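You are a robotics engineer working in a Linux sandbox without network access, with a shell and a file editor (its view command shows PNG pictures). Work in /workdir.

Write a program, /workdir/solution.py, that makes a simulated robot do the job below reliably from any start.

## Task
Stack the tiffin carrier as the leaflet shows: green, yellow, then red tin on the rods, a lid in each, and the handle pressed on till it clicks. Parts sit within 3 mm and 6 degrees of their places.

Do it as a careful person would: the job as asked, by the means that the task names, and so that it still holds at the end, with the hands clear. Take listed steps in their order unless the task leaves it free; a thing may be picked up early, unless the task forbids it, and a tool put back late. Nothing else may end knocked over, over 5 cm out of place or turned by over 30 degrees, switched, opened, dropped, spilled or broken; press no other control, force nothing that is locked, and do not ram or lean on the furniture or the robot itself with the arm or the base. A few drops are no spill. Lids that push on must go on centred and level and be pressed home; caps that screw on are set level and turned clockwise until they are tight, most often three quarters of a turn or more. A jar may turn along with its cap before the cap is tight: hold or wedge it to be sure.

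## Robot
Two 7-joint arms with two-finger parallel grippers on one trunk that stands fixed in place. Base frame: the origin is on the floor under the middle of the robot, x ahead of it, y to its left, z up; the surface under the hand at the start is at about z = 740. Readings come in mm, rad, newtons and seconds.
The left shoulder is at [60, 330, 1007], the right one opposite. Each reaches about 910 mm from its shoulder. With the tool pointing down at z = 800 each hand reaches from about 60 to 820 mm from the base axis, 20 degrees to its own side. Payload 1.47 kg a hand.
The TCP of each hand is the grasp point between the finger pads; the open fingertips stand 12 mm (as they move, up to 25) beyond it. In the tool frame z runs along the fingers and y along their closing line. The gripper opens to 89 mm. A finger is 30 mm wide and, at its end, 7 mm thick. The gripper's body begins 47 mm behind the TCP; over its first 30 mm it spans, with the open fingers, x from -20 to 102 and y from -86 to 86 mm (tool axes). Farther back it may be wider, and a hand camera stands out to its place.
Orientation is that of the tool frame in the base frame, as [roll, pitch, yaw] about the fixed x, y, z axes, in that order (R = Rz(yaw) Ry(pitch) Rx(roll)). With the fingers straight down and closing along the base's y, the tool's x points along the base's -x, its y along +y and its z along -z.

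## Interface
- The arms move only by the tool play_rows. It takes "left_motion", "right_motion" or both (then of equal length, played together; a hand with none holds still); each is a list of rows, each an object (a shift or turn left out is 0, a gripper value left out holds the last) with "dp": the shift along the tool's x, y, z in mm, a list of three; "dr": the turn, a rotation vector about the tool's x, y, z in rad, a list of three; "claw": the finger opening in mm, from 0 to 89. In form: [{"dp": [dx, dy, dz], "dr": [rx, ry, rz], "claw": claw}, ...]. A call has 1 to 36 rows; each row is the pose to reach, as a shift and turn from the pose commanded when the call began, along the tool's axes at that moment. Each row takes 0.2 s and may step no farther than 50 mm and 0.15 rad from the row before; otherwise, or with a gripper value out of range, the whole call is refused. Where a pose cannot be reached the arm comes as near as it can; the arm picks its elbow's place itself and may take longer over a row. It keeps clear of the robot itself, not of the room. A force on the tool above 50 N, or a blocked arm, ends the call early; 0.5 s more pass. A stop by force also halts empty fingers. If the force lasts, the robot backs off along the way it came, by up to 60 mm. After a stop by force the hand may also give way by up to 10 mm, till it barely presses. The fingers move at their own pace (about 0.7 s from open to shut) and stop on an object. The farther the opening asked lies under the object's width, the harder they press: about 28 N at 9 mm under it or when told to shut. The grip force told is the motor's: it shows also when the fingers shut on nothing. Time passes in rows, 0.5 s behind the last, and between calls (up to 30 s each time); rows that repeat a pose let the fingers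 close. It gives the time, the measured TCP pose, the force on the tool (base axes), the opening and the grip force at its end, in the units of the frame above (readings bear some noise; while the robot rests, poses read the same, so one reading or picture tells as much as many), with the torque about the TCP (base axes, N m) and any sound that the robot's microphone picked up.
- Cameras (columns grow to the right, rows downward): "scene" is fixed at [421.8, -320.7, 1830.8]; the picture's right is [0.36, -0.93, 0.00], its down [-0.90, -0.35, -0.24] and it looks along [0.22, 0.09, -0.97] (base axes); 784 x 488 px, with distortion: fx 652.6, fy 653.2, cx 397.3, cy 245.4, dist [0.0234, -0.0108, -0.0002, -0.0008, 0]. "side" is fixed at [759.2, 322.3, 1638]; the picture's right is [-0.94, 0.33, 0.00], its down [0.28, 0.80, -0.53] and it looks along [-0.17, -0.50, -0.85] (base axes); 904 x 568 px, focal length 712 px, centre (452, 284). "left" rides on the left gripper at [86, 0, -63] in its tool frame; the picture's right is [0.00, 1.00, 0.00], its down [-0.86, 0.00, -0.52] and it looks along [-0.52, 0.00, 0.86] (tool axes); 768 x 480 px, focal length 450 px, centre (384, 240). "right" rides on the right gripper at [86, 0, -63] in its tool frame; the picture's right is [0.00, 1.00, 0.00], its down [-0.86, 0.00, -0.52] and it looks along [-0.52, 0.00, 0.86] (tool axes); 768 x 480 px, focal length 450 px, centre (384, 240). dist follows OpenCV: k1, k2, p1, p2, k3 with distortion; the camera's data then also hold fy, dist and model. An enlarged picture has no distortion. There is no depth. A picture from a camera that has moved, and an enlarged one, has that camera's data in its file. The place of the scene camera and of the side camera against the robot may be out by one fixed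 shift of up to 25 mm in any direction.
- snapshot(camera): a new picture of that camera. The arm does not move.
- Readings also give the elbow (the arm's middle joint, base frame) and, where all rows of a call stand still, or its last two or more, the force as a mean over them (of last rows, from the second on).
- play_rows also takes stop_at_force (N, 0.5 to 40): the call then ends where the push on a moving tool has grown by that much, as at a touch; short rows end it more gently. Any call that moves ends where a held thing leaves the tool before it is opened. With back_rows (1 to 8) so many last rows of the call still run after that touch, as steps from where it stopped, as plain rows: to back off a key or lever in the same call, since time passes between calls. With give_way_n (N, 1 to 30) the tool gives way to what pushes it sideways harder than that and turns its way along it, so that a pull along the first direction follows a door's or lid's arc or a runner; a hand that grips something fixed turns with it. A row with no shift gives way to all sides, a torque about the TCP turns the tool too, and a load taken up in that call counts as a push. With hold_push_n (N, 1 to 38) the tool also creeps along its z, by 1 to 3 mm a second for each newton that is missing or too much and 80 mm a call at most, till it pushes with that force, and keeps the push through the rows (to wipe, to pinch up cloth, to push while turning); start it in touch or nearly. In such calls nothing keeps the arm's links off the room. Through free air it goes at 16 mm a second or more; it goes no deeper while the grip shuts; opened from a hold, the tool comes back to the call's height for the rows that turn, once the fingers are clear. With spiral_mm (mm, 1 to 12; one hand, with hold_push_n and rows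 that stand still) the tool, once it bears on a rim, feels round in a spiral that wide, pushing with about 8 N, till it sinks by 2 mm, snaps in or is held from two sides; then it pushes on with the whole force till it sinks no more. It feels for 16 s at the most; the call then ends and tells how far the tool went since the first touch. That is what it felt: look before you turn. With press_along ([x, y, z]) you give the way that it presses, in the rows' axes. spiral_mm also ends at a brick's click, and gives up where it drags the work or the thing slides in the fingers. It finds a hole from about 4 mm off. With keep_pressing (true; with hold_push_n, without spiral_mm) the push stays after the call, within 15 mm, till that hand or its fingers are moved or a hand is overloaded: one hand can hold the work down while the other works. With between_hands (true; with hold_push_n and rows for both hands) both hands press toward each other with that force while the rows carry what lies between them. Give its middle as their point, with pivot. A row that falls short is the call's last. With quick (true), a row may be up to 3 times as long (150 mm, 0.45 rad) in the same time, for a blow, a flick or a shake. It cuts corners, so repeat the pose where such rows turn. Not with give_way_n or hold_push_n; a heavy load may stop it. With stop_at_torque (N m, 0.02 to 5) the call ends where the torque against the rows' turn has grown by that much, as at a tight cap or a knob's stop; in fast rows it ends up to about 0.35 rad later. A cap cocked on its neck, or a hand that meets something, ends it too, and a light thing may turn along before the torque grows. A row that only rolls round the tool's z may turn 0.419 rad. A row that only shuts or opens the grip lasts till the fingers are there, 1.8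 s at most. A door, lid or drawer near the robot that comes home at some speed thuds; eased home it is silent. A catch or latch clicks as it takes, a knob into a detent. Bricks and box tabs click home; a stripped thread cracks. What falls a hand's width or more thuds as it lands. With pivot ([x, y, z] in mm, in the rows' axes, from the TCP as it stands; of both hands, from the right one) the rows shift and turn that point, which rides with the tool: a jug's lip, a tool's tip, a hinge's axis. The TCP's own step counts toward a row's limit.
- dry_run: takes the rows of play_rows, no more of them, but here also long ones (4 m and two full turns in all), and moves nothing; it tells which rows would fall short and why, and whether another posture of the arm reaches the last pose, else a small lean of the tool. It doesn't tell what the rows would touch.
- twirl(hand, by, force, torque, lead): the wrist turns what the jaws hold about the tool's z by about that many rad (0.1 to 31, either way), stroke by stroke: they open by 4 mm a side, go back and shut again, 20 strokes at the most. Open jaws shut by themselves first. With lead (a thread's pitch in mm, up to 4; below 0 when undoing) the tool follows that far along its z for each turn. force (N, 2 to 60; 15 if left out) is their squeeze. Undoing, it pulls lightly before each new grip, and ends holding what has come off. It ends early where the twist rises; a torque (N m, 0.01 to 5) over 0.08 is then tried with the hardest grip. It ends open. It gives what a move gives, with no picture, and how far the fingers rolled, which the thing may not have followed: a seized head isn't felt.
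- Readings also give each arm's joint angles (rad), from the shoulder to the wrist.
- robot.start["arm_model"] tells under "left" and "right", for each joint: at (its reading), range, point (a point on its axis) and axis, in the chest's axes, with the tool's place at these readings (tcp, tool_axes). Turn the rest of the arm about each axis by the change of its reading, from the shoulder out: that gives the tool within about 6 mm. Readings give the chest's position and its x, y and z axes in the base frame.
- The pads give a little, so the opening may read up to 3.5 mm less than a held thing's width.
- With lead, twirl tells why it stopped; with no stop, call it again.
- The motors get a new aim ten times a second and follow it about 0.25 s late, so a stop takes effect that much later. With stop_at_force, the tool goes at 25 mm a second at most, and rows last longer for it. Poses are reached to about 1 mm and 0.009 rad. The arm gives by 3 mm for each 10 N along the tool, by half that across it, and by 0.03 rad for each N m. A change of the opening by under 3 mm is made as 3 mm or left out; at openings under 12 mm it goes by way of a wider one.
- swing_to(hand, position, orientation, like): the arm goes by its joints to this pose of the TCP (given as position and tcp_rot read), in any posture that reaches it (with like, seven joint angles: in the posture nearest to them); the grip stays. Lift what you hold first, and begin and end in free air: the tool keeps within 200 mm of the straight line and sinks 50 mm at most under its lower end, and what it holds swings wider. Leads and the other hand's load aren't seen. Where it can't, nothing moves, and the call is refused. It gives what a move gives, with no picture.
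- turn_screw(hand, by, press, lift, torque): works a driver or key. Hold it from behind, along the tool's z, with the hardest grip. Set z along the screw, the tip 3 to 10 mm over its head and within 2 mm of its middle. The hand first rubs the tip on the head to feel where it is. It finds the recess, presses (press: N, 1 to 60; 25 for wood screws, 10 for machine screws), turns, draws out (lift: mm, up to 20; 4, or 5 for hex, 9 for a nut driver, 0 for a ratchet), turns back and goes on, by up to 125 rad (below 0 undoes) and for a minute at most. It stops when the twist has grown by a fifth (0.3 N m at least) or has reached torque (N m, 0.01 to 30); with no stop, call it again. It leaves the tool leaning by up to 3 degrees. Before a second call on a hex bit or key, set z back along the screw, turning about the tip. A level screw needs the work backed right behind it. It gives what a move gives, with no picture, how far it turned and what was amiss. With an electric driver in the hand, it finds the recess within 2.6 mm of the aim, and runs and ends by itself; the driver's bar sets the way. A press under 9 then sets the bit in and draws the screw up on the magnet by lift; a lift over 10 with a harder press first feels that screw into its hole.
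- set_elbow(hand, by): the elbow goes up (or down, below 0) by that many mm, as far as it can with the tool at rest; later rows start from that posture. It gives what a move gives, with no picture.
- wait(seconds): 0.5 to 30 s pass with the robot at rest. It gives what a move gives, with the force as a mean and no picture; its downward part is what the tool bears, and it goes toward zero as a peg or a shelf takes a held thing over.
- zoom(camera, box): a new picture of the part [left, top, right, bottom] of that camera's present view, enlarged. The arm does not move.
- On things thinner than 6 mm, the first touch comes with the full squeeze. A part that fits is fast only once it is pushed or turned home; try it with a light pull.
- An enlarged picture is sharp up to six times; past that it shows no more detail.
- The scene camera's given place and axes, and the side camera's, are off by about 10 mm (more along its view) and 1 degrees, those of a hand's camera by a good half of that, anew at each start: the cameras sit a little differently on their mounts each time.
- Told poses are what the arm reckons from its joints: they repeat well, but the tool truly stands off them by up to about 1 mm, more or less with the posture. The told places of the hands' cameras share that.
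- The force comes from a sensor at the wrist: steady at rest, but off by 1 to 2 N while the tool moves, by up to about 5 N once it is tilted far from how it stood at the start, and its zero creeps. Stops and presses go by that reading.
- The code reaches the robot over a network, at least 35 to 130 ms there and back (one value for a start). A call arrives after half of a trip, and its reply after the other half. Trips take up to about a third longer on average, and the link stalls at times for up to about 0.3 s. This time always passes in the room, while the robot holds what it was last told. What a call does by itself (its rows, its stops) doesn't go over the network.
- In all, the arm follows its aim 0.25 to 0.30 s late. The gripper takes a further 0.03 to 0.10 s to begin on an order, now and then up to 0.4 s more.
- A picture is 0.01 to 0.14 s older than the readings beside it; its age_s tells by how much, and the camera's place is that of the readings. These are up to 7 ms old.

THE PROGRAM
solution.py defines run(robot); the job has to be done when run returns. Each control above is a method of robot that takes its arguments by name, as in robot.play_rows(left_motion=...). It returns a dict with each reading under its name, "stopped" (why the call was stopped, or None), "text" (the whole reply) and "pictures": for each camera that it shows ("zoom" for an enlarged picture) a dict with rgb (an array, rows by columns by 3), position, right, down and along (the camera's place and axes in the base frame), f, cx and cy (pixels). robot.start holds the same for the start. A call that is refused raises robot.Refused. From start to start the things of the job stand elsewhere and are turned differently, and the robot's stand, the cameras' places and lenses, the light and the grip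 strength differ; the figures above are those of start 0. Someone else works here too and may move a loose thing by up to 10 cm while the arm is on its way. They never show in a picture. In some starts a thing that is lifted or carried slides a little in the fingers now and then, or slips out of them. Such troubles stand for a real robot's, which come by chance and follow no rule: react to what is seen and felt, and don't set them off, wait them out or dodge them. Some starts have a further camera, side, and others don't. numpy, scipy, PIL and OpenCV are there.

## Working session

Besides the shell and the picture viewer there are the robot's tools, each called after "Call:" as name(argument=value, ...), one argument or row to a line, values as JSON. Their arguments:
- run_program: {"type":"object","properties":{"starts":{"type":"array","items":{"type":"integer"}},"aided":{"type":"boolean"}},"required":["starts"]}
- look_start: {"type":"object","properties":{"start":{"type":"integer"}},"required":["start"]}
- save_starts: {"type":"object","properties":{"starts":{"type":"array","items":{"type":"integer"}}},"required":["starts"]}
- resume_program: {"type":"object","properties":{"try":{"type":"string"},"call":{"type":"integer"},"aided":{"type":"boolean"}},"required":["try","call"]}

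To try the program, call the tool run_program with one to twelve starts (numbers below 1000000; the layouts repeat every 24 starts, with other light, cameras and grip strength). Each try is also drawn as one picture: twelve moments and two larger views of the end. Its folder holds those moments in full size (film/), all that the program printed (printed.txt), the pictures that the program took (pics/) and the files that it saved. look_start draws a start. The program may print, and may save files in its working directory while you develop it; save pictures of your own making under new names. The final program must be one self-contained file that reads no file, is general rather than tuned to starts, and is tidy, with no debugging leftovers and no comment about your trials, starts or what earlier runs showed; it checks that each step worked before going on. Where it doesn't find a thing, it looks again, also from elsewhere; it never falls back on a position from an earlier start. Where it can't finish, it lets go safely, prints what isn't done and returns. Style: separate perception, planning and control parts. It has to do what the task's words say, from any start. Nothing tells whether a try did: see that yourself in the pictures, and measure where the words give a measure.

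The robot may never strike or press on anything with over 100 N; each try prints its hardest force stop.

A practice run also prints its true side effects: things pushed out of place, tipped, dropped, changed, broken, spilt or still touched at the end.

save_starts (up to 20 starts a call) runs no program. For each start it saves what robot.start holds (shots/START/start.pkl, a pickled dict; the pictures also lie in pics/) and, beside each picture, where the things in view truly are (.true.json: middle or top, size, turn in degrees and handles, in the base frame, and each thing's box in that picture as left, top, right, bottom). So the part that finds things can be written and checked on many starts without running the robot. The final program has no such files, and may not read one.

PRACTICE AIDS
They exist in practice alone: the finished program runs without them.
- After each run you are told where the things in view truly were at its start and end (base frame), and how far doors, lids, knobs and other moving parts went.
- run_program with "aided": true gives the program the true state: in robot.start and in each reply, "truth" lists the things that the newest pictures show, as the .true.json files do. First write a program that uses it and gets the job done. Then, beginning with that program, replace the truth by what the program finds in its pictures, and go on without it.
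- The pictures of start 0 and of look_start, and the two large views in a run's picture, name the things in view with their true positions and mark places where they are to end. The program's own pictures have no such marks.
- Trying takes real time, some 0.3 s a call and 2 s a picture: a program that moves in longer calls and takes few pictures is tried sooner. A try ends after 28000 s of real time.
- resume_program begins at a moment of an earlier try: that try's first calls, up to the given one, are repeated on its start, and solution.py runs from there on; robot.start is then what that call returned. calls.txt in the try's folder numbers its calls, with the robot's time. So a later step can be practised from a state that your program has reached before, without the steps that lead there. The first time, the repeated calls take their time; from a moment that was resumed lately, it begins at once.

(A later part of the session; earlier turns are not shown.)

```bash
cd /workdir && cat src/2_perception.py
```

```text
# ======================================================================================= perception

GOOD_MATCH, LAYERS = 0.6, 8
MAP_CORNER, MAP_SIZE, MAP_STEP = np.array([180.0, -850.0]), (600, 960), 1.5


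@dataclass
class Part:
    """A shape at a pose; match is the share of its edges that the last picture bore out."""

    name: str
    shape: Shape
    pose: np.ndarray
    match: float = 0.0

    @property
    def kind(self):
        return self.name.split()[-1]

    @property
    def points(self):
        return apply(self.pose, self.shape.points)

    def at(self, pose, match=0.0):
        return Part(self.name, self.shape, pose, match)

    def hides(self, points, eye):
        own = inverse(self.pose)
        return self.shape.hides(apply(own, points), apply(own, eye))


class View:
    """A picture of a hand camera. The mount is the camera's true pose in its told frame."""

    def __init__(self, picture, mount, tool, gap):
        axes = np.array([picture["right"], picture["down"], picture["along"]]).T
        self.told = make_pose(picture["position"], Rotation.from_matrix(axes).as_matrix())
        self.camera = self.told @ mount
        self.eye = self.camera[:3, 3]
        self.focal, self.centre = picture["f"], np.array([picture["cx"], picture["cy"]]) - 0.5
        self.fingers = Part("fingers", fingers_shape(gap, margin=3), tool)
        self.rgb = picture["rgb"].astype(np.float32)
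        self.rgb *= 120 / max(np.median(self.rgb), 1)
        red, green, blue = cv2.split(self.rgb)
        self.channels = cv2.merge([
            cv2.GaussianBlur(0.3 * red + 0.59 * green + 0.11 * blue, (0, 0), 0.7),
            cv2.GaussianBlur(1.2 * (red - green), (0, 0), 1.0),
            cv2.GaussianBlur((red + green) / 2 - blue, (0, 0), 1.0)])
        self.slopes, self.edge_maps = slopes_of(self.channels), {}

    def project(self, points):
        seen = apply(inverse(self.camera), points)
        return seen[:, :2] / np.maximum(seen[:, 2:], 1) * self.focal + self.centre

    def shows(self, points, others=()):
        """Which points are in the picture, and behind neither the fingers nor the other parts."""
        pixels = self.project(points)
        shown = np.all((pixels > 3) & (pixels < np.array(self.rgb.shape[1::-1]) - 4), axis=1)
        for other in (self.fingers, *others):
            shown &= ~other.hides(points, self.eye)
        return shown

    def colours(self, points):
        columns, rows = np.round(self.project(points)).astype(int).T
        return self.rgb[rows, columns]

    def from_above(self, image, height):
        """The image as it falls on the level plane at this height; columns run along x."""
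        lens = np.array([[self.focal, 0, self.centre[0]], [0, self.focal, self.centre[1]], Z])
        plane = np.c_[X * MAP_STEP, Y * MAP_STEP, np.r_[MAP_CORNER, height] - self.eye]
        return cv2.warpPerspective(image, lens @ self.camera[:3, :3].T @ plane, MAP_SIZE,
                                   flags=cv2.INTER_LINEAR | cv2.WARP_INVERSE_MAP,
                                   borderMode=cv2.BORDER_REPLICATE)

    def edge_map(self, spread):
        """How near each pixel is to an edge, within spread px, in one layer for each direction."""
        if spread not in self.edge_maps:
            grain = grain_of(self.slopes)
            grain *= cv2.Canny(*((16 * slope).astype(np.int16) for slope in self.slopes), 20, 20) > 0
            layers = [np.clip(3 * (grain * np.exp(-2j * np.pi * layer / LAYERS)).real
                              - 1.8 * abs(grain), 0, 1) for layer in range(LAYERS)]
            layers = cv2.GaussianBlur(np.dstack(layers).astype(np.float32), (0, 0), spread)
            self.edge_maps[spread] = np.minimum(2.5 * spread * layers, 1)
        return self.edge_maps[spread]

    def normals(self, points, directions):
        return unit(self.project(points + 0.1 * directions) - self.project(points))[:, ::-1] * [1, -1]

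    def nearest_edges(self, points, directions, spread):
        """Looks across each edge sample for a like edge in the picture, within about spread px.

        Gives each sample's normal in the picture, how far along it the edge is, and a weight.
        """
        pixels, normals = self.project(points), self.normals(points, directions)
        step = max(0.5, spread / 8)
        offsets = steps_within(2.5 * spread + 1, step)
        grid = (pixels[:, None] + offsets[:, None] * normals[:, None]).astype(np.float32)
        right, down = (cv2.remap(slope, grid, None, cv2.INTER_CUBIC) for slope in self.slopes)
        across = length(right * normals[:, None, :1] + down * normals[:, None, 1:])
        along = length(right * normals[:, None, 1:] - down * normals[:, None, :1])[:, 1:-1]
        before, here, after = across[:, :-2], across[:, 1:-1], across[:, 2:]
        peak = (here > before) & (here >= after) & (here > 1.5 * along)
        bend = np.minimum(before - 2 * here + after, -1e-6)
        where = offsets[1:-1] + step * np.where(peak, 0.5 * (before - after) / bend, 0)
        votes = peak * here ** 2 / (here ** 2 + 16) * np.exp(-0.5 * (where / spread) ** 2)
        total = votes.sum(1)
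        return normals, (votes * where).sum(1) / (total + 1e-9), 1.3 * total / (total + 0.3)


def slopes_of(image):
    return [cv2.Scharr(image, -1, dx, 1 - dx, scale=1 / 32) for dx in (1, 0)]


def grain_of(slopes):
    """Edges as complex numbers: twice the normal's angle, and a strength from 0 to 1."""
    grain = ((slopes[0] + 1j * slopes[1]) ** 2).sum(2)
    return grain / (abs(grain) + 20)


def visible_edges(view, part, others):
    """Points, directions and weights of the part's edge samples that the view shows."""
    edges = part.shape.edges_seen_from(apply(inverse(part.pose), view.eye))
    edges = edges[view.shows(apply(part.pose, edges[:, :3]), others)]
    return apply(part.pose, edges[:, :3]), edges[:, 3:6] @ part.pose[:3, :3].T, edges[:, 6]


def doubt(sideways, height, tilt, yaw):
    """How far off a pose may be, from mm and degrees, for each figure of a step."""
    return np.array([sideways, sideways, height, tilt * DEGREE, tilt * DEGREE, yaw * DEGREE])


def steps_within(limit, step):
    return step * np.arange(-int(limit / step), int(limit / step) + 1)


def search(view, part, leeway, others=()):
    """The best of all distances, yaws and sideways shifts within twice the leeway."""
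    points, directions, weights = visible_edges(view, part, others)
    if not len(points):
        return part
    ray = points.mean(0) - view.eye
    scale = view.focal / (ray @ view.camera[:3, 2])
    spread = int(np.clip(round(0.8 * scale), 2, 4))
    edge_map, reach = view.edge_map(spread), steps_within(2 * leeway[0] * scale, spread)
    shifts = np.array(list(itertools.product(reach, reach)))
    angle_step, best = spread / scale / RADIUS, (-np.inf, None)
    for depth, yaw in itertools.product(steps_within(2 * leeway[2], angle_step * length(ray)),
                                        steps_within(2 * leeway[5], angle_step)):
        pose = nudged(part.pose, np.r_[unit(ray) * depth, Z * yaw])
        change = pose @ inverse(part.pose)
        moved = apply(change, points)
        layer = np.round(bearing(view.normals(moved, directions @ change[:3, :3].T).T)
                         * LAYERS / np.pi).astype(int) % LAYERS
        columns, rows = (np.round(view.project(moved)).astype(int) + shifts[:, None]).T
        index = np.ravel_multi_index((rows, columns, layer[:, None]), edge_map.shape, mode="clip")
        scores = weights @ edge_map.take(index) / weights.sum()
        if scores.max() > best[0]:
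            best = scores.max(), shifted(pose, view.camera[:3, :2] @ shifts[scores.argmax()] / scale)
    return part.at(best[1])


def fit(view, part, leeway, others=()):
    """The part moved, within about the leeway, till its edges lie on the picture's."""
    guess, stiffness, match = part.pose, (1.5 / leeway) ** 2, 0.0
    part = search(view, part, leeway, others)
    for spread in (1.4, 1.2, 1.0, 0.8, 0.6, 0.5, 0.4, 0.35, 0.35):
        points, directions, weights = visible_edges(view, part, others)
        if weights.sum() < 25:
            return part.at(guess)
        seen = apply(inverse(view.camera), points)
        scale = view.focal / seen[:, 2:]
        normals, offsets, found = view.nearest_edges(points, directions,
                                                     max(spread * np.median(scale), 0.8))
        pull = np.c_[normals, -(normals * seen[:, :2]).sum(1) / seen[:, 2]] * scale
        pull = pull @ view.camera[:3, :3].T
        rates = np.c_[pull, np.cross(points - part.pose[:3, 3], pull)]
        weighted = rates.T * weights * found
        step = np.linalg.solve(weighted @ rates + np.diag(stiffness),
                               weighted @ offsets + stiffness * difference(guess, part.pose))
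        match = (found * weights ** 2).sum() / ((weights ** 2).sum() + 5)
        part = part.at(nudged(part.pose, step))
    return part.at(part.pose, match)


def peaks(response, least, most):
    """Rows and columns of the highest local maxima of a map."""
    rows, columns = np.nonzero((response == maximum_filter(response, 21)) & (response > least))
    return sorted(zip(rows, columns), key=lambda peak: -response[peak])[:most]


def map_point(row, column, height):
    return np.r_[MAP_CORNER + MAP_STEP * np.array([column, row]), height]


def kernel_grid(radius):
    """The map's points around its origin, as complex numbers."""
    steps = steps_within(radius, MAP_STEP)
    return steps + 1j * steps[:, None]


def round_guesses(view, kind, floor):
    """Where level circles show that could be the top edges of a tin, a lid or the frame's base."""
    radii, height = {"tin": ([51], TIN_HEIGHT), "lid": ([46, 52], LID_HEIGHT),
                     "frame": ([BASE_RADIUS], BASE_HEIGHT)}[kind]
    grain = grain_of(slopes_of(view.from_above(view.channels, floor + height)))
    grid = kernel_grid(max(radii) + 6)
    band = sum(np.exp(-0.5 * ((abs(grid) - radius) / 2) ** 2) for radius in radii)
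    kernel = band / band.sum() * np.exp(2j * np.angle(grid))
    response = cv2.filter2D(grain.real, -1, kernel.real) + cv2.filter2D(grain.imag, -1, kernel.imag)
    guesses = [Part(kind, SHAPES[kind], make_pose(map_point(*peak, floor)))
               for peak in peaks(response, 0.18, 7)]
    guesses = [search(view, guess, doubt(4, 7, 0, 0)) for guess in guesses
               if view.shows(guess.points).mean() > 0.4]
    return [search(view, guess, doubt(1, 0, 0, 0 if kind == "lid" else 45)) for guess in guesses]


def handle_guesses(view, floor):
    """Handles, upright and lying on either side, wherever a dark bar like the grip shows."""
    warmth = view.from_above(2 * view.rgb[:, :, 0] - view.rgb[:, :, 2], floor + GRIP_HEIGHT / 2)
    warmth = np.log(np.clip(warmth, 60, 140))
    yaws, responses = np.arange(0, 180, 10) * DEGREE, []
    for yaw in yaws:
        grid = kernel_grid(46) * np.exp(-1j * yaw)
        bar = (abs(grid.real) < 30) & (abs(grid.imag) < GRIP_RADIUS)
        around = (abs(grid.real) < 42) & (abs(grid.imag) < 2 * GRIP_RADIUS) & ~bar
        responses.append(cv2.filter2D(warmth, -1, around / around.sum() - bar / bar.sum()))
    responses, guesses = np.array(responses), []
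    for row, column in peaks(responses.max(0), 0.2, 12):
        spot = map_point(row, column, floor + GRIP_HEIGHT / 2)
        if not view.shows(spot[None])[0]:
            continue
        ray, yaw = spot - view.eye, yaws[responses[:, row, column].argmax()]
        for roll, height in ((0, GRIP_HEIGHT), (LYING_ROLL, GRIP_RADIUS), (-LYING_ROLL, GRIP_RADIUS)):
            grip = view.eye + ray * (floor + height - view.eye[2]) / ray[2]
            pose = make_pose(grip, turn(Z * yaw) @ turn(X * roll)) @ make_pose(-Z * GRIP_HEIGHT)
            guesses.append(Part("handle", SHAPES["handle"], pose))
    return guesses[:9]
```

```bash
cd /workdir && cat src/3a_arm.py src/4_control.py && cat lib.py dev.py && cat solution.py
```

```text
# ========================================================================================= planning

TRAVEL_HEIGHT = TABLE + ROD_HEIGHT + 50
ROW_SECONDS, MOST_ROWS, TURN_SPEED = 0.2, 36, 0.45


class Trouble(Exception):
    """A step can't be done, or didn't go as planned."""


class Arm:
    """What one arm can reach."""

    REACH, WRIST_BEHIND, WRIST_ASIDE, MOST_TWIST = 641.0, 247.0, 76.0, 125 * DEGREE

    def __init__(self, side):
        self.side, self.sign = side, 1 if side == "left" else -1
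        self.shoulder = np.array([60.0, 330.0 * self.sign, 1007.0])
        self.park = tool_pose((300, 370 * self.sign, 1020), 0.0)

    def outward(self, pose):
        """The bearing from the shoulder."""
        return bearing(pose[:3, 3] - self.shoulder)

    def twist(self, tool):
        """How far the last joint is from the middle of its range, with the elbow up."""
        return wrap(yaw_and_lean(tool)[0] - self.outward(tool))

    def elbow_swing(self, tool, elbow):
        return abs((elbow - self.shoulder) @ heading(self.outward(tool) + np.pi / 2))

    def wrist(self, tool):
        axis = tool[:3, 2]
        behind = tool[:3, 3] - self.WRIST_BEHIND * axis
        toward = self.shoulder - behind
        return behind + self.WRIST_ASIDE * unit(toward - (toward @ axis) * axis)

    def reaches(self, tool):
        return length(self.wrist(tool) - self.shoulder) < self.REACH

    def leaning_out(self, tool, angle):
        """The tool after its fingers have been pointed away from the shoulder by this angle."""
        return nudged(tool, np.r_[0, 0, 0, angle * heading(self.outward(tool) - np.pi / 2)])

    def within_reach(self, tool):
        """The tool at the same place, leaning out as much as it takes to get there."""
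        for angle in np.arange(0, 45, 3) * DEGREE:
            if self.reaches(self.leaning_out(tool, angle)):
                return self.leaning_out(tool, angle)
        raise Trouble(f"a place is out of the {self.side} arm's reach")

    def viewpoint(self, target, height, yaw=None, lean=0.0):
        """A pose at this height from which the camera has the target in front of the fingers."""
        level = tool_pose(target, self.outward(make_pose(target)) if yaw is None else yaw)
        for angle in np.arange(lean, 61 * DEGREE, 5 * DEGREE):
            tool = self.leaning_out(level, angle) @ make_pose(X * 30)
            tool = shifted(tool, tool[:3, 2] * (height - tool[2, 3]) / tool[2, 2])
            if self.reaches(tool):
                return tool
        raise Trouble(f"a place is out of the {self.side} camera's sight")


# ========================================================================================== control


class Hand:
    """One arm with its gripper and camera."""

    READING_NOISE = np.diag([0.5 ** 2] * 3 + [0.003 ** 2] * 3)

    def __init__(self, robot, side):
        self.robot, self.side, self.arm = robot, side, Arm(side)
        self.reading, self.mount, self.calibrated = robot.start, np.eye(4), False
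        self.aim, self.doubt = self.pose, self.READING_NOISE

    def read(self, name):
        return self.reading[f"{self.side}_{name}"]

    @property
    def pose(self):
        return make_pose(self.read("position"),
                         Rotation.from_euler("xyz", self.read("tcp_rot")).as_matrix())

    @property
    def gap(self):
        return self.read("finger_gap")

    @property
    def holding(self):
        return self.gap > 1.5 and self.read("grip_force") > 8

    def look(self):
        picture = self.robot.snapshot(camera=self.side)["pictures"][self.side]
        return View(picture, self.mount, self.pose, self.gap)

    def play(self, poses, gap=None, **options):
        """Plays one row for each pose. Tells whether a touch ended them.

        Rows count from the pose last commanded, which the robot doesn't tell, so that pose is
        tracked as the aim, and is corrected by each reading.
        """
        steps = [inverse(self.aim) @ pose for pose in poses]
        rows = [{"dp": step[:3, 3].tolist(), "dr": turn_vector(step).tolist()} for step in steps]
        if gap is not None:
            rows[0]["claw"] = float(gap)
        was_holding = self.holding and gap is None
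        self.reading = self.robot.play_rows(**{f"{self.side}_motion": rows}, **options)
        stopped, miss = self.reading["stopped"] or "", difference(self.pose, poses[-1])
        if stopped or length(miss[:3]) > 3 or "hold_push_n" in options:
            self.aim, self.doubt = self.pose, self.READING_NOISE
        else:
            lever = np.eye(6)
            lever[:3, 3:] = np.cross(np.eye(3), poses[-1][:3, 3] - self.aim[:3, 3]).T
            doubt = lever @ self.doubt @ lever.T + 0.01 * self.READING_NOISE
            gain = doubt @ np.linalg.inv(doubt + self.READING_NOISE)
            self.aim, self.doubt = nudged(poses[-1], gain @ miss), doubt - gain @ doubt
        if was_holding and not self.holding:
            raise Trouble("the part left the fingers")
        if not options and (stopped or length(miss[:3]) > 12):
            raise Trouble(f"the {self.side} hand didn't arrive: {stopped or 'out of reach'}")
        return bool(stopped)

    def move(self, goal, gap=None, speed=150.0):
        """Goes straight to the goal, easing in and out; the wrist turns the way that unwinds it."""
        yaw, lean = yaw_and_lean(self.aim)
        wound = self.arm.outward(self.aim) + self.arm.sign * self.read("joint angles")[6]
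        start = np.r_[self.aim[:3, 3], wound + wrap(yaw - wound), lean]
        end = np.r_[goal[:3, 3], self.arm.outward(goal) + self.arm.twist(goal), yaw_and_lean(goal)[1]]
        way = end - start
        seconds = max(length(way[:3]) / speed, (abs(way[3]) + length(way[4:])) / TURN_SPEED)
        rows = int(seconds / ROW_SECONDS) + 3
        calls = rows // (MOST_ROWS + 1) + 1
        time = np.linspace(0, 1, rows // calls + 1)[1:, None]
        for call in range(calls):
            states = start + way * (call + time * time * (3 - 2 * time)) / calls
            self.play([tool_pose(state[:3], state[3], state[4:]) for state in states], gap)

    def rise(self):
        """Goes up till the fingers are above everything on the table."""
        if self.aim[2, 3] < TRAVEL_HEIGHT - 5:
            self.move(self.arm.within_reach(shifted(self.aim, Z * 45)))
        if self.aim[2, 3] < TRAVEL_HEIGHT - 5:
            self.move(self.arm.within_reach(at_height(self.aim, TRAVEL_HEIGHT)))

    def travel(self, goal, gap=None):
        """Takes the empty hand over everything to the goal, and keeps the elbow up."""
        self.rise()
        self.move(goal, gap)
        if self.arm.elbow_swing(self.aim, self.read("elbow")) > 70:
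            self.reading = self.robot.set_elbow(hand=self.side, by=200)

    def feel(self, shift, force):
        """Goes slowly by the shift, but only as far as to a touch. Tells whether it touched."""
        rows = min(int(length(shift) / 3) + 1, MOST_ROWS)
        poses = [shifted(self.aim, shift * row / rows) for row in range(1, rows + 1)]
        return self.play(poses, stop_at_force=force)

    def grip(self, gap):
        self.play([self.aim], gap)

    def press(self, force):
        """Presses straight down with this force. Tells whether something clicked."""
        down = self.aim[:3, :3].T @ -Z
        self.play([self.aim] * 8, hold_push_n=force, press_along=down.tolist())
        heard = [line for line in self.reading["text"].splitlines() if line.startswith("heard")]
        return any(sound in line for line in heard for sound in ("snap", "click"))


import glob
def source(parts=None):
    return ''.join(open(f).read() for f in sorted(glob.glob('/workdir/src/*.py')))
import sys,glob,pickle,time,json
sys.path.insert(0,'/workdir')
import lib
exec(lib.source())
np.set_printoptions(precision=2,suppress=True,linewidth=200)
cv2.setNumThreads(1)
def load(f,mount=np.eye(4)):
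    q=pickle.load(open(f,'rb'))
    if 'read' in q:
        r,s=q['read'],q['cam']; q['side']=s; q['tool']=make_pose(r[s+'_position'],Rotation.from_euler('xyz',r[s+'_tcp_rot']).as_matrix()); q['gap']=r[s+'_finger_gap']
    v=View(q['pic'],q.get('mount',mount),q['tool'],q['gap']); v.q=q; v.file=f; return v
KIND={'tin lid':'lid','tiffin frame':'frame','tiffin handle':'handle'}
MID={'tin':24,'lid':8.3,'frame':87,'handle':24}
def nearest_truth(p,T):
    c=apply(p.pose,[0,0,MID[p.kind]])
    T=[t for t in T if KIND.get(t['name'],'tin')==p.kind]
    if not T: return None,np.full(3,999.),0
    t=min(T,key=lambda t:length(c-t['centre']))
    dy=0 if p.kind=='lid' else (bearing(p.pose[:3,0])/DEGREE-t['yaw']+90)%180-90
    return t,c-t['centre'],dy
def draw(v,parts,others=(),zoom=None,text=''):
    im=np.clip(v.rgb[:,:,::-1],0,255).astype(np.uint8).copy(); M=np.array([[1.,0,0],[0,1,0]])
    if zoom is not None:
        uv=v.project(visible_edges(v,zoom,())[0]); c=(uv.min(0)+uv.max(0))/2; s=min(np.array([730,450])/np.ptp(uv,axis=0)); M=np.array([[s,0,384-s*c[0]],[0,s,240-s*c[1]]])
        im=cv2.warpAffine(im,M,(768,480),flags=cv2.INTER_CUBIC)
    for p in parts:
        P,D,W=visible_edges(v,p,[o for o in others if o is not p])
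        if not len(P): continue
        sc=np.median(v.focal/apply(inverse(v.camera),P)[:,2])
        f=v.nearest_edges(P,D,max(.8,.35*sc))[2]; uv=v.project(P)@M[:,:2].T+M[:,2]
        for u,w,k in zip(uv,W,f): cv2.circle(im,tuple(np.round(u*16).astype(int)),24 if w==1 else 12,(0,255,0) if k>.5 else (0,0,255),-1,cv2.LINE_AA,4)
        cv2.putText(im,f'{p.name} {p.match:.2f}',tuple(uv.mean(0).astype(int)),0,.7,(255,255,0),2)
    cv2.putText(im,'/'.join(v.file.split('/')[-2:])[:-4]+' '+text,(5,470),0,.7,(0,255,255),2)
    return im
def show(ims,cols=3,w=640):
    from mont import mont
    mont(ims,'/workdir/pics/m.png',cols,w,int(w*.625))
import sys,pickle; sys.path.insert(0,'/workdir')
import lib
exec(lib.source())
def run(robot):
    L,R=Hand(robot,'left'),Hand(robot,'right'); n=[0]
    def snap(h,tag):
        q=robot.snapshot(camera=h.side); n[0]+=1
        pickle.dump(dict(pic=q['pictures'][h.side],tool=h.pose,gap=h.gap,side=h.side,truth=q['truth']),open(f'{n[0]:02d}_{tag}.pkl','wb'))
    for h,p in ((L,(600,130,740)),(R,(600,-350,740))):
        g=h.arm.viewpoint(np.array(p,float),1080,lean=30*DEGREE); print(g[:3,3])
        h.travel(g,gap=60); snap(h,'survey'); print(h.read('joint angles'),h.read('elbow'))
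    L.travel(L.arm.park); print(L.read('joint angles'),L.read('elbow')); R.travel(R.arm.park)
    T=robot.snapshot(camera='scene')['truth']
    for h in (R,L):
        for t in sorted(T,key=lambda t:t['centre'][1]):
            c=np.array(t['centre'])
            if (c[1]>30)!=(h is L): continue
            if 'frame' in t['name']: h.travel(h.arm.viewpoint(np.r_[c[:2],880],1060))
            else: h.travel(h.arm.viewpoint(c,TRAVEL_HEIGHT),gap=30)
            snap(h,t['name'].replace(' ','_'))
        h.travel(h.arm.park)
```

```bash
cd /workdir && cat t_det.py t_mount.py t_fing.py truthlib.py mont.py pk.py && ls runs runs/013_start3 && cat ctl.py
```

```text
from dev import *
from multiprocessing import Pool
from truthlib import truth
def work(f):
    v=load(f); T=truth(int(f.split('start')[1].split('/')[0])); out=[]; t0=time.time()
    for kind in ('tin','lid','frame','handle'):
        G=handle_guesses(v,TABLE) if kind=='handle' else round_guesses(v,kind,TABLE)
        for rank,g in enumerate(G):
            p=fit(v,g,doubt(4,7,1.5,4) if kind=='handle' else doubt(2,4,1.5,1))
            t,e,dy=nearest_truth(p,T)
            ok=length(e[:2])<15 and abs(dy)<4 and (kind!='handle' or abs(np.arccos(p.pose[2,2])/DEGREE-t['tilt'])<20)
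            sh=v.shows(p.points).mean()
            out.append((f,kind,rank,ok,p.match,p.pose,e,dy,sh,t['name'],tuple(t['centre'])))
    vis=[]
    for t in T:
        k=KIND.get(t['name'],'tin'); P=make_pose(t['centre'],turn(Z*t['yaw']*DEGREE)@turn(X*t['tilt']*DEGREE))@make_pose(-Z*MID[k])
        vis.append((f,t['name'],tuple(t['centre']),v.shows(apply(P,SHAPES[k].points)).mean()))
    return out,vis,time.time()-t0
if __name__=='__main__':
    R=Pool(2).map(work,sorted(glob.glob('runs/013_*/*.pkl')))
    pickle.dump(R,open('det.pkl','wb')); print('time',np.mean([r[2] for r in R]))
    O=[o for r in R for o in r[0]]; V=[o for r in R for o in r[1]]
    for name in ('green tin','yellow tin','red tin','tin lid','tiffin frame','tiffin handle'):
        b=sorted((round(max([o[4] for o in O if o[0]==f and o[10]==c and o[3]],default=0),2),f[9:-4]) for f,n,c,s in V if n==name and s>.9)
        print(name,len(b),'median',b[len(b)//2][0],[(float(a),c) for a,c in b[:6]])
    for kind in ('tin','lid','frame','handle'):
        b=sorted(((round(o[4],2),o[0][9:-4],round(o[8],1),round(o[5][2,3]),round(length(o[6][:2]))) for o in O if o[1]==kind and not o[3] and o[8]>.5),reverse=True)
        print('FALSE',kind,len(b),[tuple(float(x) if not isinstance(x,str) else x for x in a) for a in b[:8]])
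from dev import *
R=pickle.load(open('det.pkl','rb')); O=[o for r in R for o in r[0]]
M={}
for d in sorted(glob.glob('runs/013_*')):
    for side in ('left','right'):
        V={f:load(f) for f in glob.glob(d+'/*.pkl')}
        obs=[(V[o[0]].told,inverse(V[o[0]].told)@o[5]@make_pose(Z*MID[o[1]]),np.array(o[10])) for o in O if o[0] in V and V[o[0]].q['side']==side and o[4]>.78 and o[8]>.7 and o[1] in('tin','lid') and length(o[6])<25]
        def res(x):
            m=nudged(np.eye(4),x); return np.concatenate([np.r_[(t@m@s)[:3,3]-c,(t@m@s)[:2,2]*100] for t,s,c in obs])
        r=least_squares(res,np.zeros(6),loss='soft_l1'); M[d,side]=nudged(np.eye(4),r.x)
        print(d[9:],side,len(obs),r.x[:3],r.x[3:]/DEGREE,'rms',np.sqrt((r.fun.reshape(-1,5)**2).mean(0)), [v.focal for v in V.values() if v.q['side']==side][0])
pickle.dump(M,open('mounts.pkl','wb'))
from dev import *
M=pickle.load(open('mounts.pkl','rb'))
good=[(1,'right'),(14,'left'),(14,'right'),(16,'right'),(18,'left'),(18,'right'),(19,'left'),(19,'right'),(20,'left'),(20,'right'),(23,'left'),(23,'right'),(4,'left'),(7,'left'),(7,'right')]
V=[]
for k,(s,side) in enumerate(good):
    d=f'runs/013_start{s}'; vs=[v for v in (load(f,M[d,side]) for f in sorted(glob.glob(d+'/*.pkl'))) if v.q['side']==side]
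    V+=[(k,v) for v in vs[:3]]
D=dict(px=16,py0=2,py1=7,pz=0,rx=8,ry=14,rz=9,dy=0,dz=1,dx=15)
def edges(d,gap):
    t=fingertip_depth(gap); g=gap/2; E=[]
    for s in (-1,1):
        P=lambda x,y,z:(x,s*(g+y),t-z)
        E+=[line(P(d['px'],2.7,d['pz']),P(d['px'],6.3,d['pz']),1,6),line(P(d['px'],d['py1'],1),P(d['px'],d['py1'],11),1,10),
            line(P(d['rx'],10,d['rz']),P(d['rx'],13,d['rz']),1,5),line(P(d['rx'],d['ry'],10),P(d['rx'],d['ry'],28),1,12),
            line(P(14,d['dy'],d['dz']),P(-14,d['dy'],d['dz']),1,14),line(P(-d['dx'],d['dy'],2),P(-d['dx'],d['dy'],18),1,12)]
    return np.vstack(E)
keys=[k for k in D if k not in('px','py0')]; off=np.zeros((len(good),3))
for sig in (8,6,5,4,3,3,2,2,2,1.5,1.5,1.5):
    N=len(keys)+off.size; A=np.zeros((N,N)); b=np.zeros(N); res=[]
    for k,v in V:
        T=v.q['tool']; e=edges(D,v.q['gap']); P=apply(T,e[:,:3]+off[k]); uv=v.project(P); n,d,w=v.nearest_edges(P,e[:,3:6]@T[:3,:3].T,sig); w=w*(uv[:,1]<475)
        J=np.zeros((len(e),N)); f=lambda Q:((v.project(apply(T,Q))-uv)*n).sum(1)/1e-3
        for j,key in enumerate(keys): J[:,j]=f(edges({**D,key:D[key]+1e-3},v.q['gap'])[:,:3]+off[k])
        for j in range(3): J[:,len(keys)+3*k+j]=f(e[:,:3]+off[k]+1e-3*np.eye(3)[j])
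        A+=J.T@(J*w[:,None]); b+=J.T@(w*d); res.append((w.mean(),np.sqrt((w*d*d).sum()/w.sum())))
    A+=np.diag([.3]*len(keys)+[3]*off.size); b[len(keys):]-=3*off.ravel(); x=np.linalg.solve(A,b)
    for j,key in enumerate(keys): D[key]+=x[j]
    off+=x[len(keys):].reshape(-1,3)
print({k:round(float(x),2) for k,x in D.items()}); print(off.T); print(np.array(res).T)
ims=[]
for k,v in [V[0],V[1],V[3],V[5]]:
    p=Part('f',Shape([Block((0,0,500),(1,1,501))],[edges(D,v.q['gap'])]),v.q['tool']@make_pose(off[k])); v.fingers=p
    ims.append(draw(v,[p],zoom=p))
show(ims,2,768)
import json,glob,pickle,numpy as np
def truth(i):
    out=[]
    for f in sorted(glob.glob(f'/workdir/shots/{i}/pics/*.true.json')):
        for t in json.load(open(f))['things']:
            if not any(o['name']==t['name'] and np.allclose(o.get('centre',0),t.get('centre',0),atol=2) for o in out): out.append(t)
    return sorted(out,key=lambda t:t['name'])
def start(i): return pickle.load(open(f'/workdir/shots/{i}/start.pkl','rb'))
import sys,cv2,numpy as np
def mont(files,out,cols=2,w=784,h=490):
    ims=[]
    for f in files:
        im=cv2.imread(f) if isinstance(f,str) else f
        im=cv2.resize(im,(w,h),interpolation=cv2.INTER_AREA)
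        if isinstance(f,str): cv2.putText(im,f.split('/')[-1][:-4],(5,18),0,0.6,(0,255,255),2)
        ims.append(im)
    while len(ims)%cols: ims.append(np.zeros_like(ims[0]))
    cv2.imwrite(out,np.vstack([np.hstack(ims[i:i+cols]) for i in range(0,len(ims),cols)]))
if __name__=='__main__':
    cols=int(sys.argv[1]); w=int(sys.argv[2])
    mont(sys.argv[3:],'/workdir/pics/m.png',cols,w,int(w*0.625))
import sys,pickle,cv2
from mont import mont
ims=[]
for f in sys.argv[3:]:
    im=pickle.load(open(f,'rb'))['pic']['rgb'][:,:,::-1].copy(); cv2.putText(im,f.split('/')[-1][:-4],(5,22),0,0.8,(0,255,255),2); ims.append(im)
w=int(sys.argv[2]); mont(ims,'/workdir/pics/m.png',int(sys.argv[1]),w,int(w*.625))
runs:
003_start0
004_start0
005_start0
006_start0
007_start0
008_start13
009_start13
010_start13
011_start13
012_start13
013_start1
013_start11
013_start14
013_start16
013_start18
013_start19
013_start20
013_start23
013_start3
013_start4
013_start7
013_start8

runs/013_start3:
01_survey.pkl
02_survey.pkl
03_red_tin.pkl
04_tin_lid.pkl
05_green_tin.pkl
06_tiffin_frame.pkl
07_tiffin_handle.pkl
08_yellow_tin.pkl
09_tin_lid.pkl
10_tin_lid.pkl
calls.txt
film
film.png
pics
printed.txt
solution.py
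exec(open('/workdir/old_head.py').read())
import pickle
DOWN = np.diag([1.0, -1.0, -1.0])
SH={'left':np.array([60,330,1007.]),'right':np.array([60,-330,1007.])}
def tool_pose(position, yaw, lean=(0.0, 0.0)):
    return make_pose(position, turn(Z * yaw) @ DOWN @ turn([*lean, 0.0]))
def yaw_and_lean(pose):
    axis = np.cross(-Z, pose[:3, 2])
    lean = unit(axis) * np.arctan2(length(axis), -pose[2, 2])
    upright = turn(-lean) @ pose[:3, :3]
    return bearing(upright[:, 0]), (upright.T @ lean)[:2]
class Hand:
    def __init__(s,robot,name,sh):
        s.r=robot; s.n=name; s.sh=sh; s.reset()
    def reset(s):
        s.aim=s.pose; s.doubt=np.diag([.5**2]*3+[.003**2]*3)
    def get(s,k): return s.sh['last'][s.n+'_'+k]
    @property
    def pose(s): return make_pose(s.get('position'),Rotation.from_euler('xyz',s.get('tcp_rot')).as_matrix())
    def az(s,p): return bearing(p[:3,3]-SH[s.n])
    def play(s,poses,gap=None,**k):
        rel=[inverse(s.aim)@p for p in poses]
        rows=[dict(dp=r[:3,3].tolist(),dr=turn_vector(r).tolist()) for r in rel]
        if gap is not None: rows[0]['claw']=gap
        r=s.r.play_rows(**{s.n+'_motion':rows},**k); s.sh['last']=r
        extra=[l[:150] for l in r['text'].split('\n') if not l.startswith(('left_','right_','chest','clock')) and 'joints allow' not in l]
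        err=difference(s.pose,poses[-1])
        if r['stopped'] or length(err[:3])>3 or 'hold_push_n' in k: s.reset()
        else:
            F=np.eye(6); F[:3,3:]=np.cross(np.eye(3),poses[-1][:3,3]-s.aim[:3,3]).T
            N=np.diag([.5**2]*3+[.003**2]*3); P=F@s.doubt@F.T+N*.01; K=P@np.linalg.inv(P+N)
            s.aim=nudged(poses[-1],K@err); s.doubt=P-K@P
        print(s.n[0],r['clock'],s.get('position'),'err',np.round(err*[1,1,1,1e3,1e3,1e3],1).tolist(),'F',s.get('ft_force'),'gap',s.get('finger_gap'),s.get('grip_force'),r['stopped'] or '',[e for e in extra if 'stopped in' not in e] or '')
        return r
    def move(s,goal,speed=150,rate=.45,gap=None,**k):
        y0,l0=yaw_and_lean(s.aim); y1,l1=yaw_and_lean(goal)
        ref=s.az(s.aim)+s.get('joint angles')[6]*(1 if s.n=='left' else -1)
        a=np.r_[s.aim[:3,3],ref+wrap(y0-ref),l0]; b=np.r_[goal[:3,3],s.az(goal)+wrap(y1-s.az(goal)),l1]
        n=int(max(length(b[:3]-a[:3])/speed,(abs(b[3]-a[3])+length(b[4:]-a[4:]))/rate)/.2)+3
        m=n//37+1
        for j in range(m):
            u=np.linspace(0,1,n//m+1)[1:]; u=(j+u*u*(3-2*u))/m
            r=s.play([tool_pose(w[:3],w[3],w[4:]) for w in a+(b-a)*u[:,None]],gap,**k)
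            if r['stopped']: break
        return r
    def feel(s,d,force,step=3,**k):
        n=min(36,int(length(np.array(d))/step)+1)
        return s.play([shifted(s.aim,np.array(d)*i/n) for i in range(1,n+1)],stop_at_force=force,**k)
    def shift(s,d,**k): return s.move(shifted(s.aim,d),**k)
    def to_z(s,z,**k): return s.shift([0,0,z-s.aim[2,3]],**k)
    def grip(s,g): return s.play([s.aim],g)
    def elbow(s):
        r=s.r.set_elbow(hand=s.n,by=200); s.sh['last']=r; print('elbow',s.get('elbow'),s.get('joint angles'),difference(s.pose,s.aim).round(3))
    def snap(s,tag,cam=None):
        q=s.r.snapshot(camera=cam or s.n)
        pickle.dump(dict(pic=q['pictures'][cam or s.n],read={k:v for k,v in s.sh['last'].items() if k!='pictures'},truth=q.get('truth'),cam=cam or s.n),open(tag+'.pkl','wb'))
        return q
    def truth(s,*names):
        T=s.r.snapshot(camera='side')['truth']
        for t in T:
            if t['name'] in names: print('   TRUTH',t['name'],t['centre'],t['yaw'],t['tilt'],t['foot_top_z'])
        return {t['name']:t for t in T}
def hands(robot):
    sh={'last':robot.start}
    return Hand(robot,'left',sh),Hand(robot,'right',sh)
d=np.radians
```

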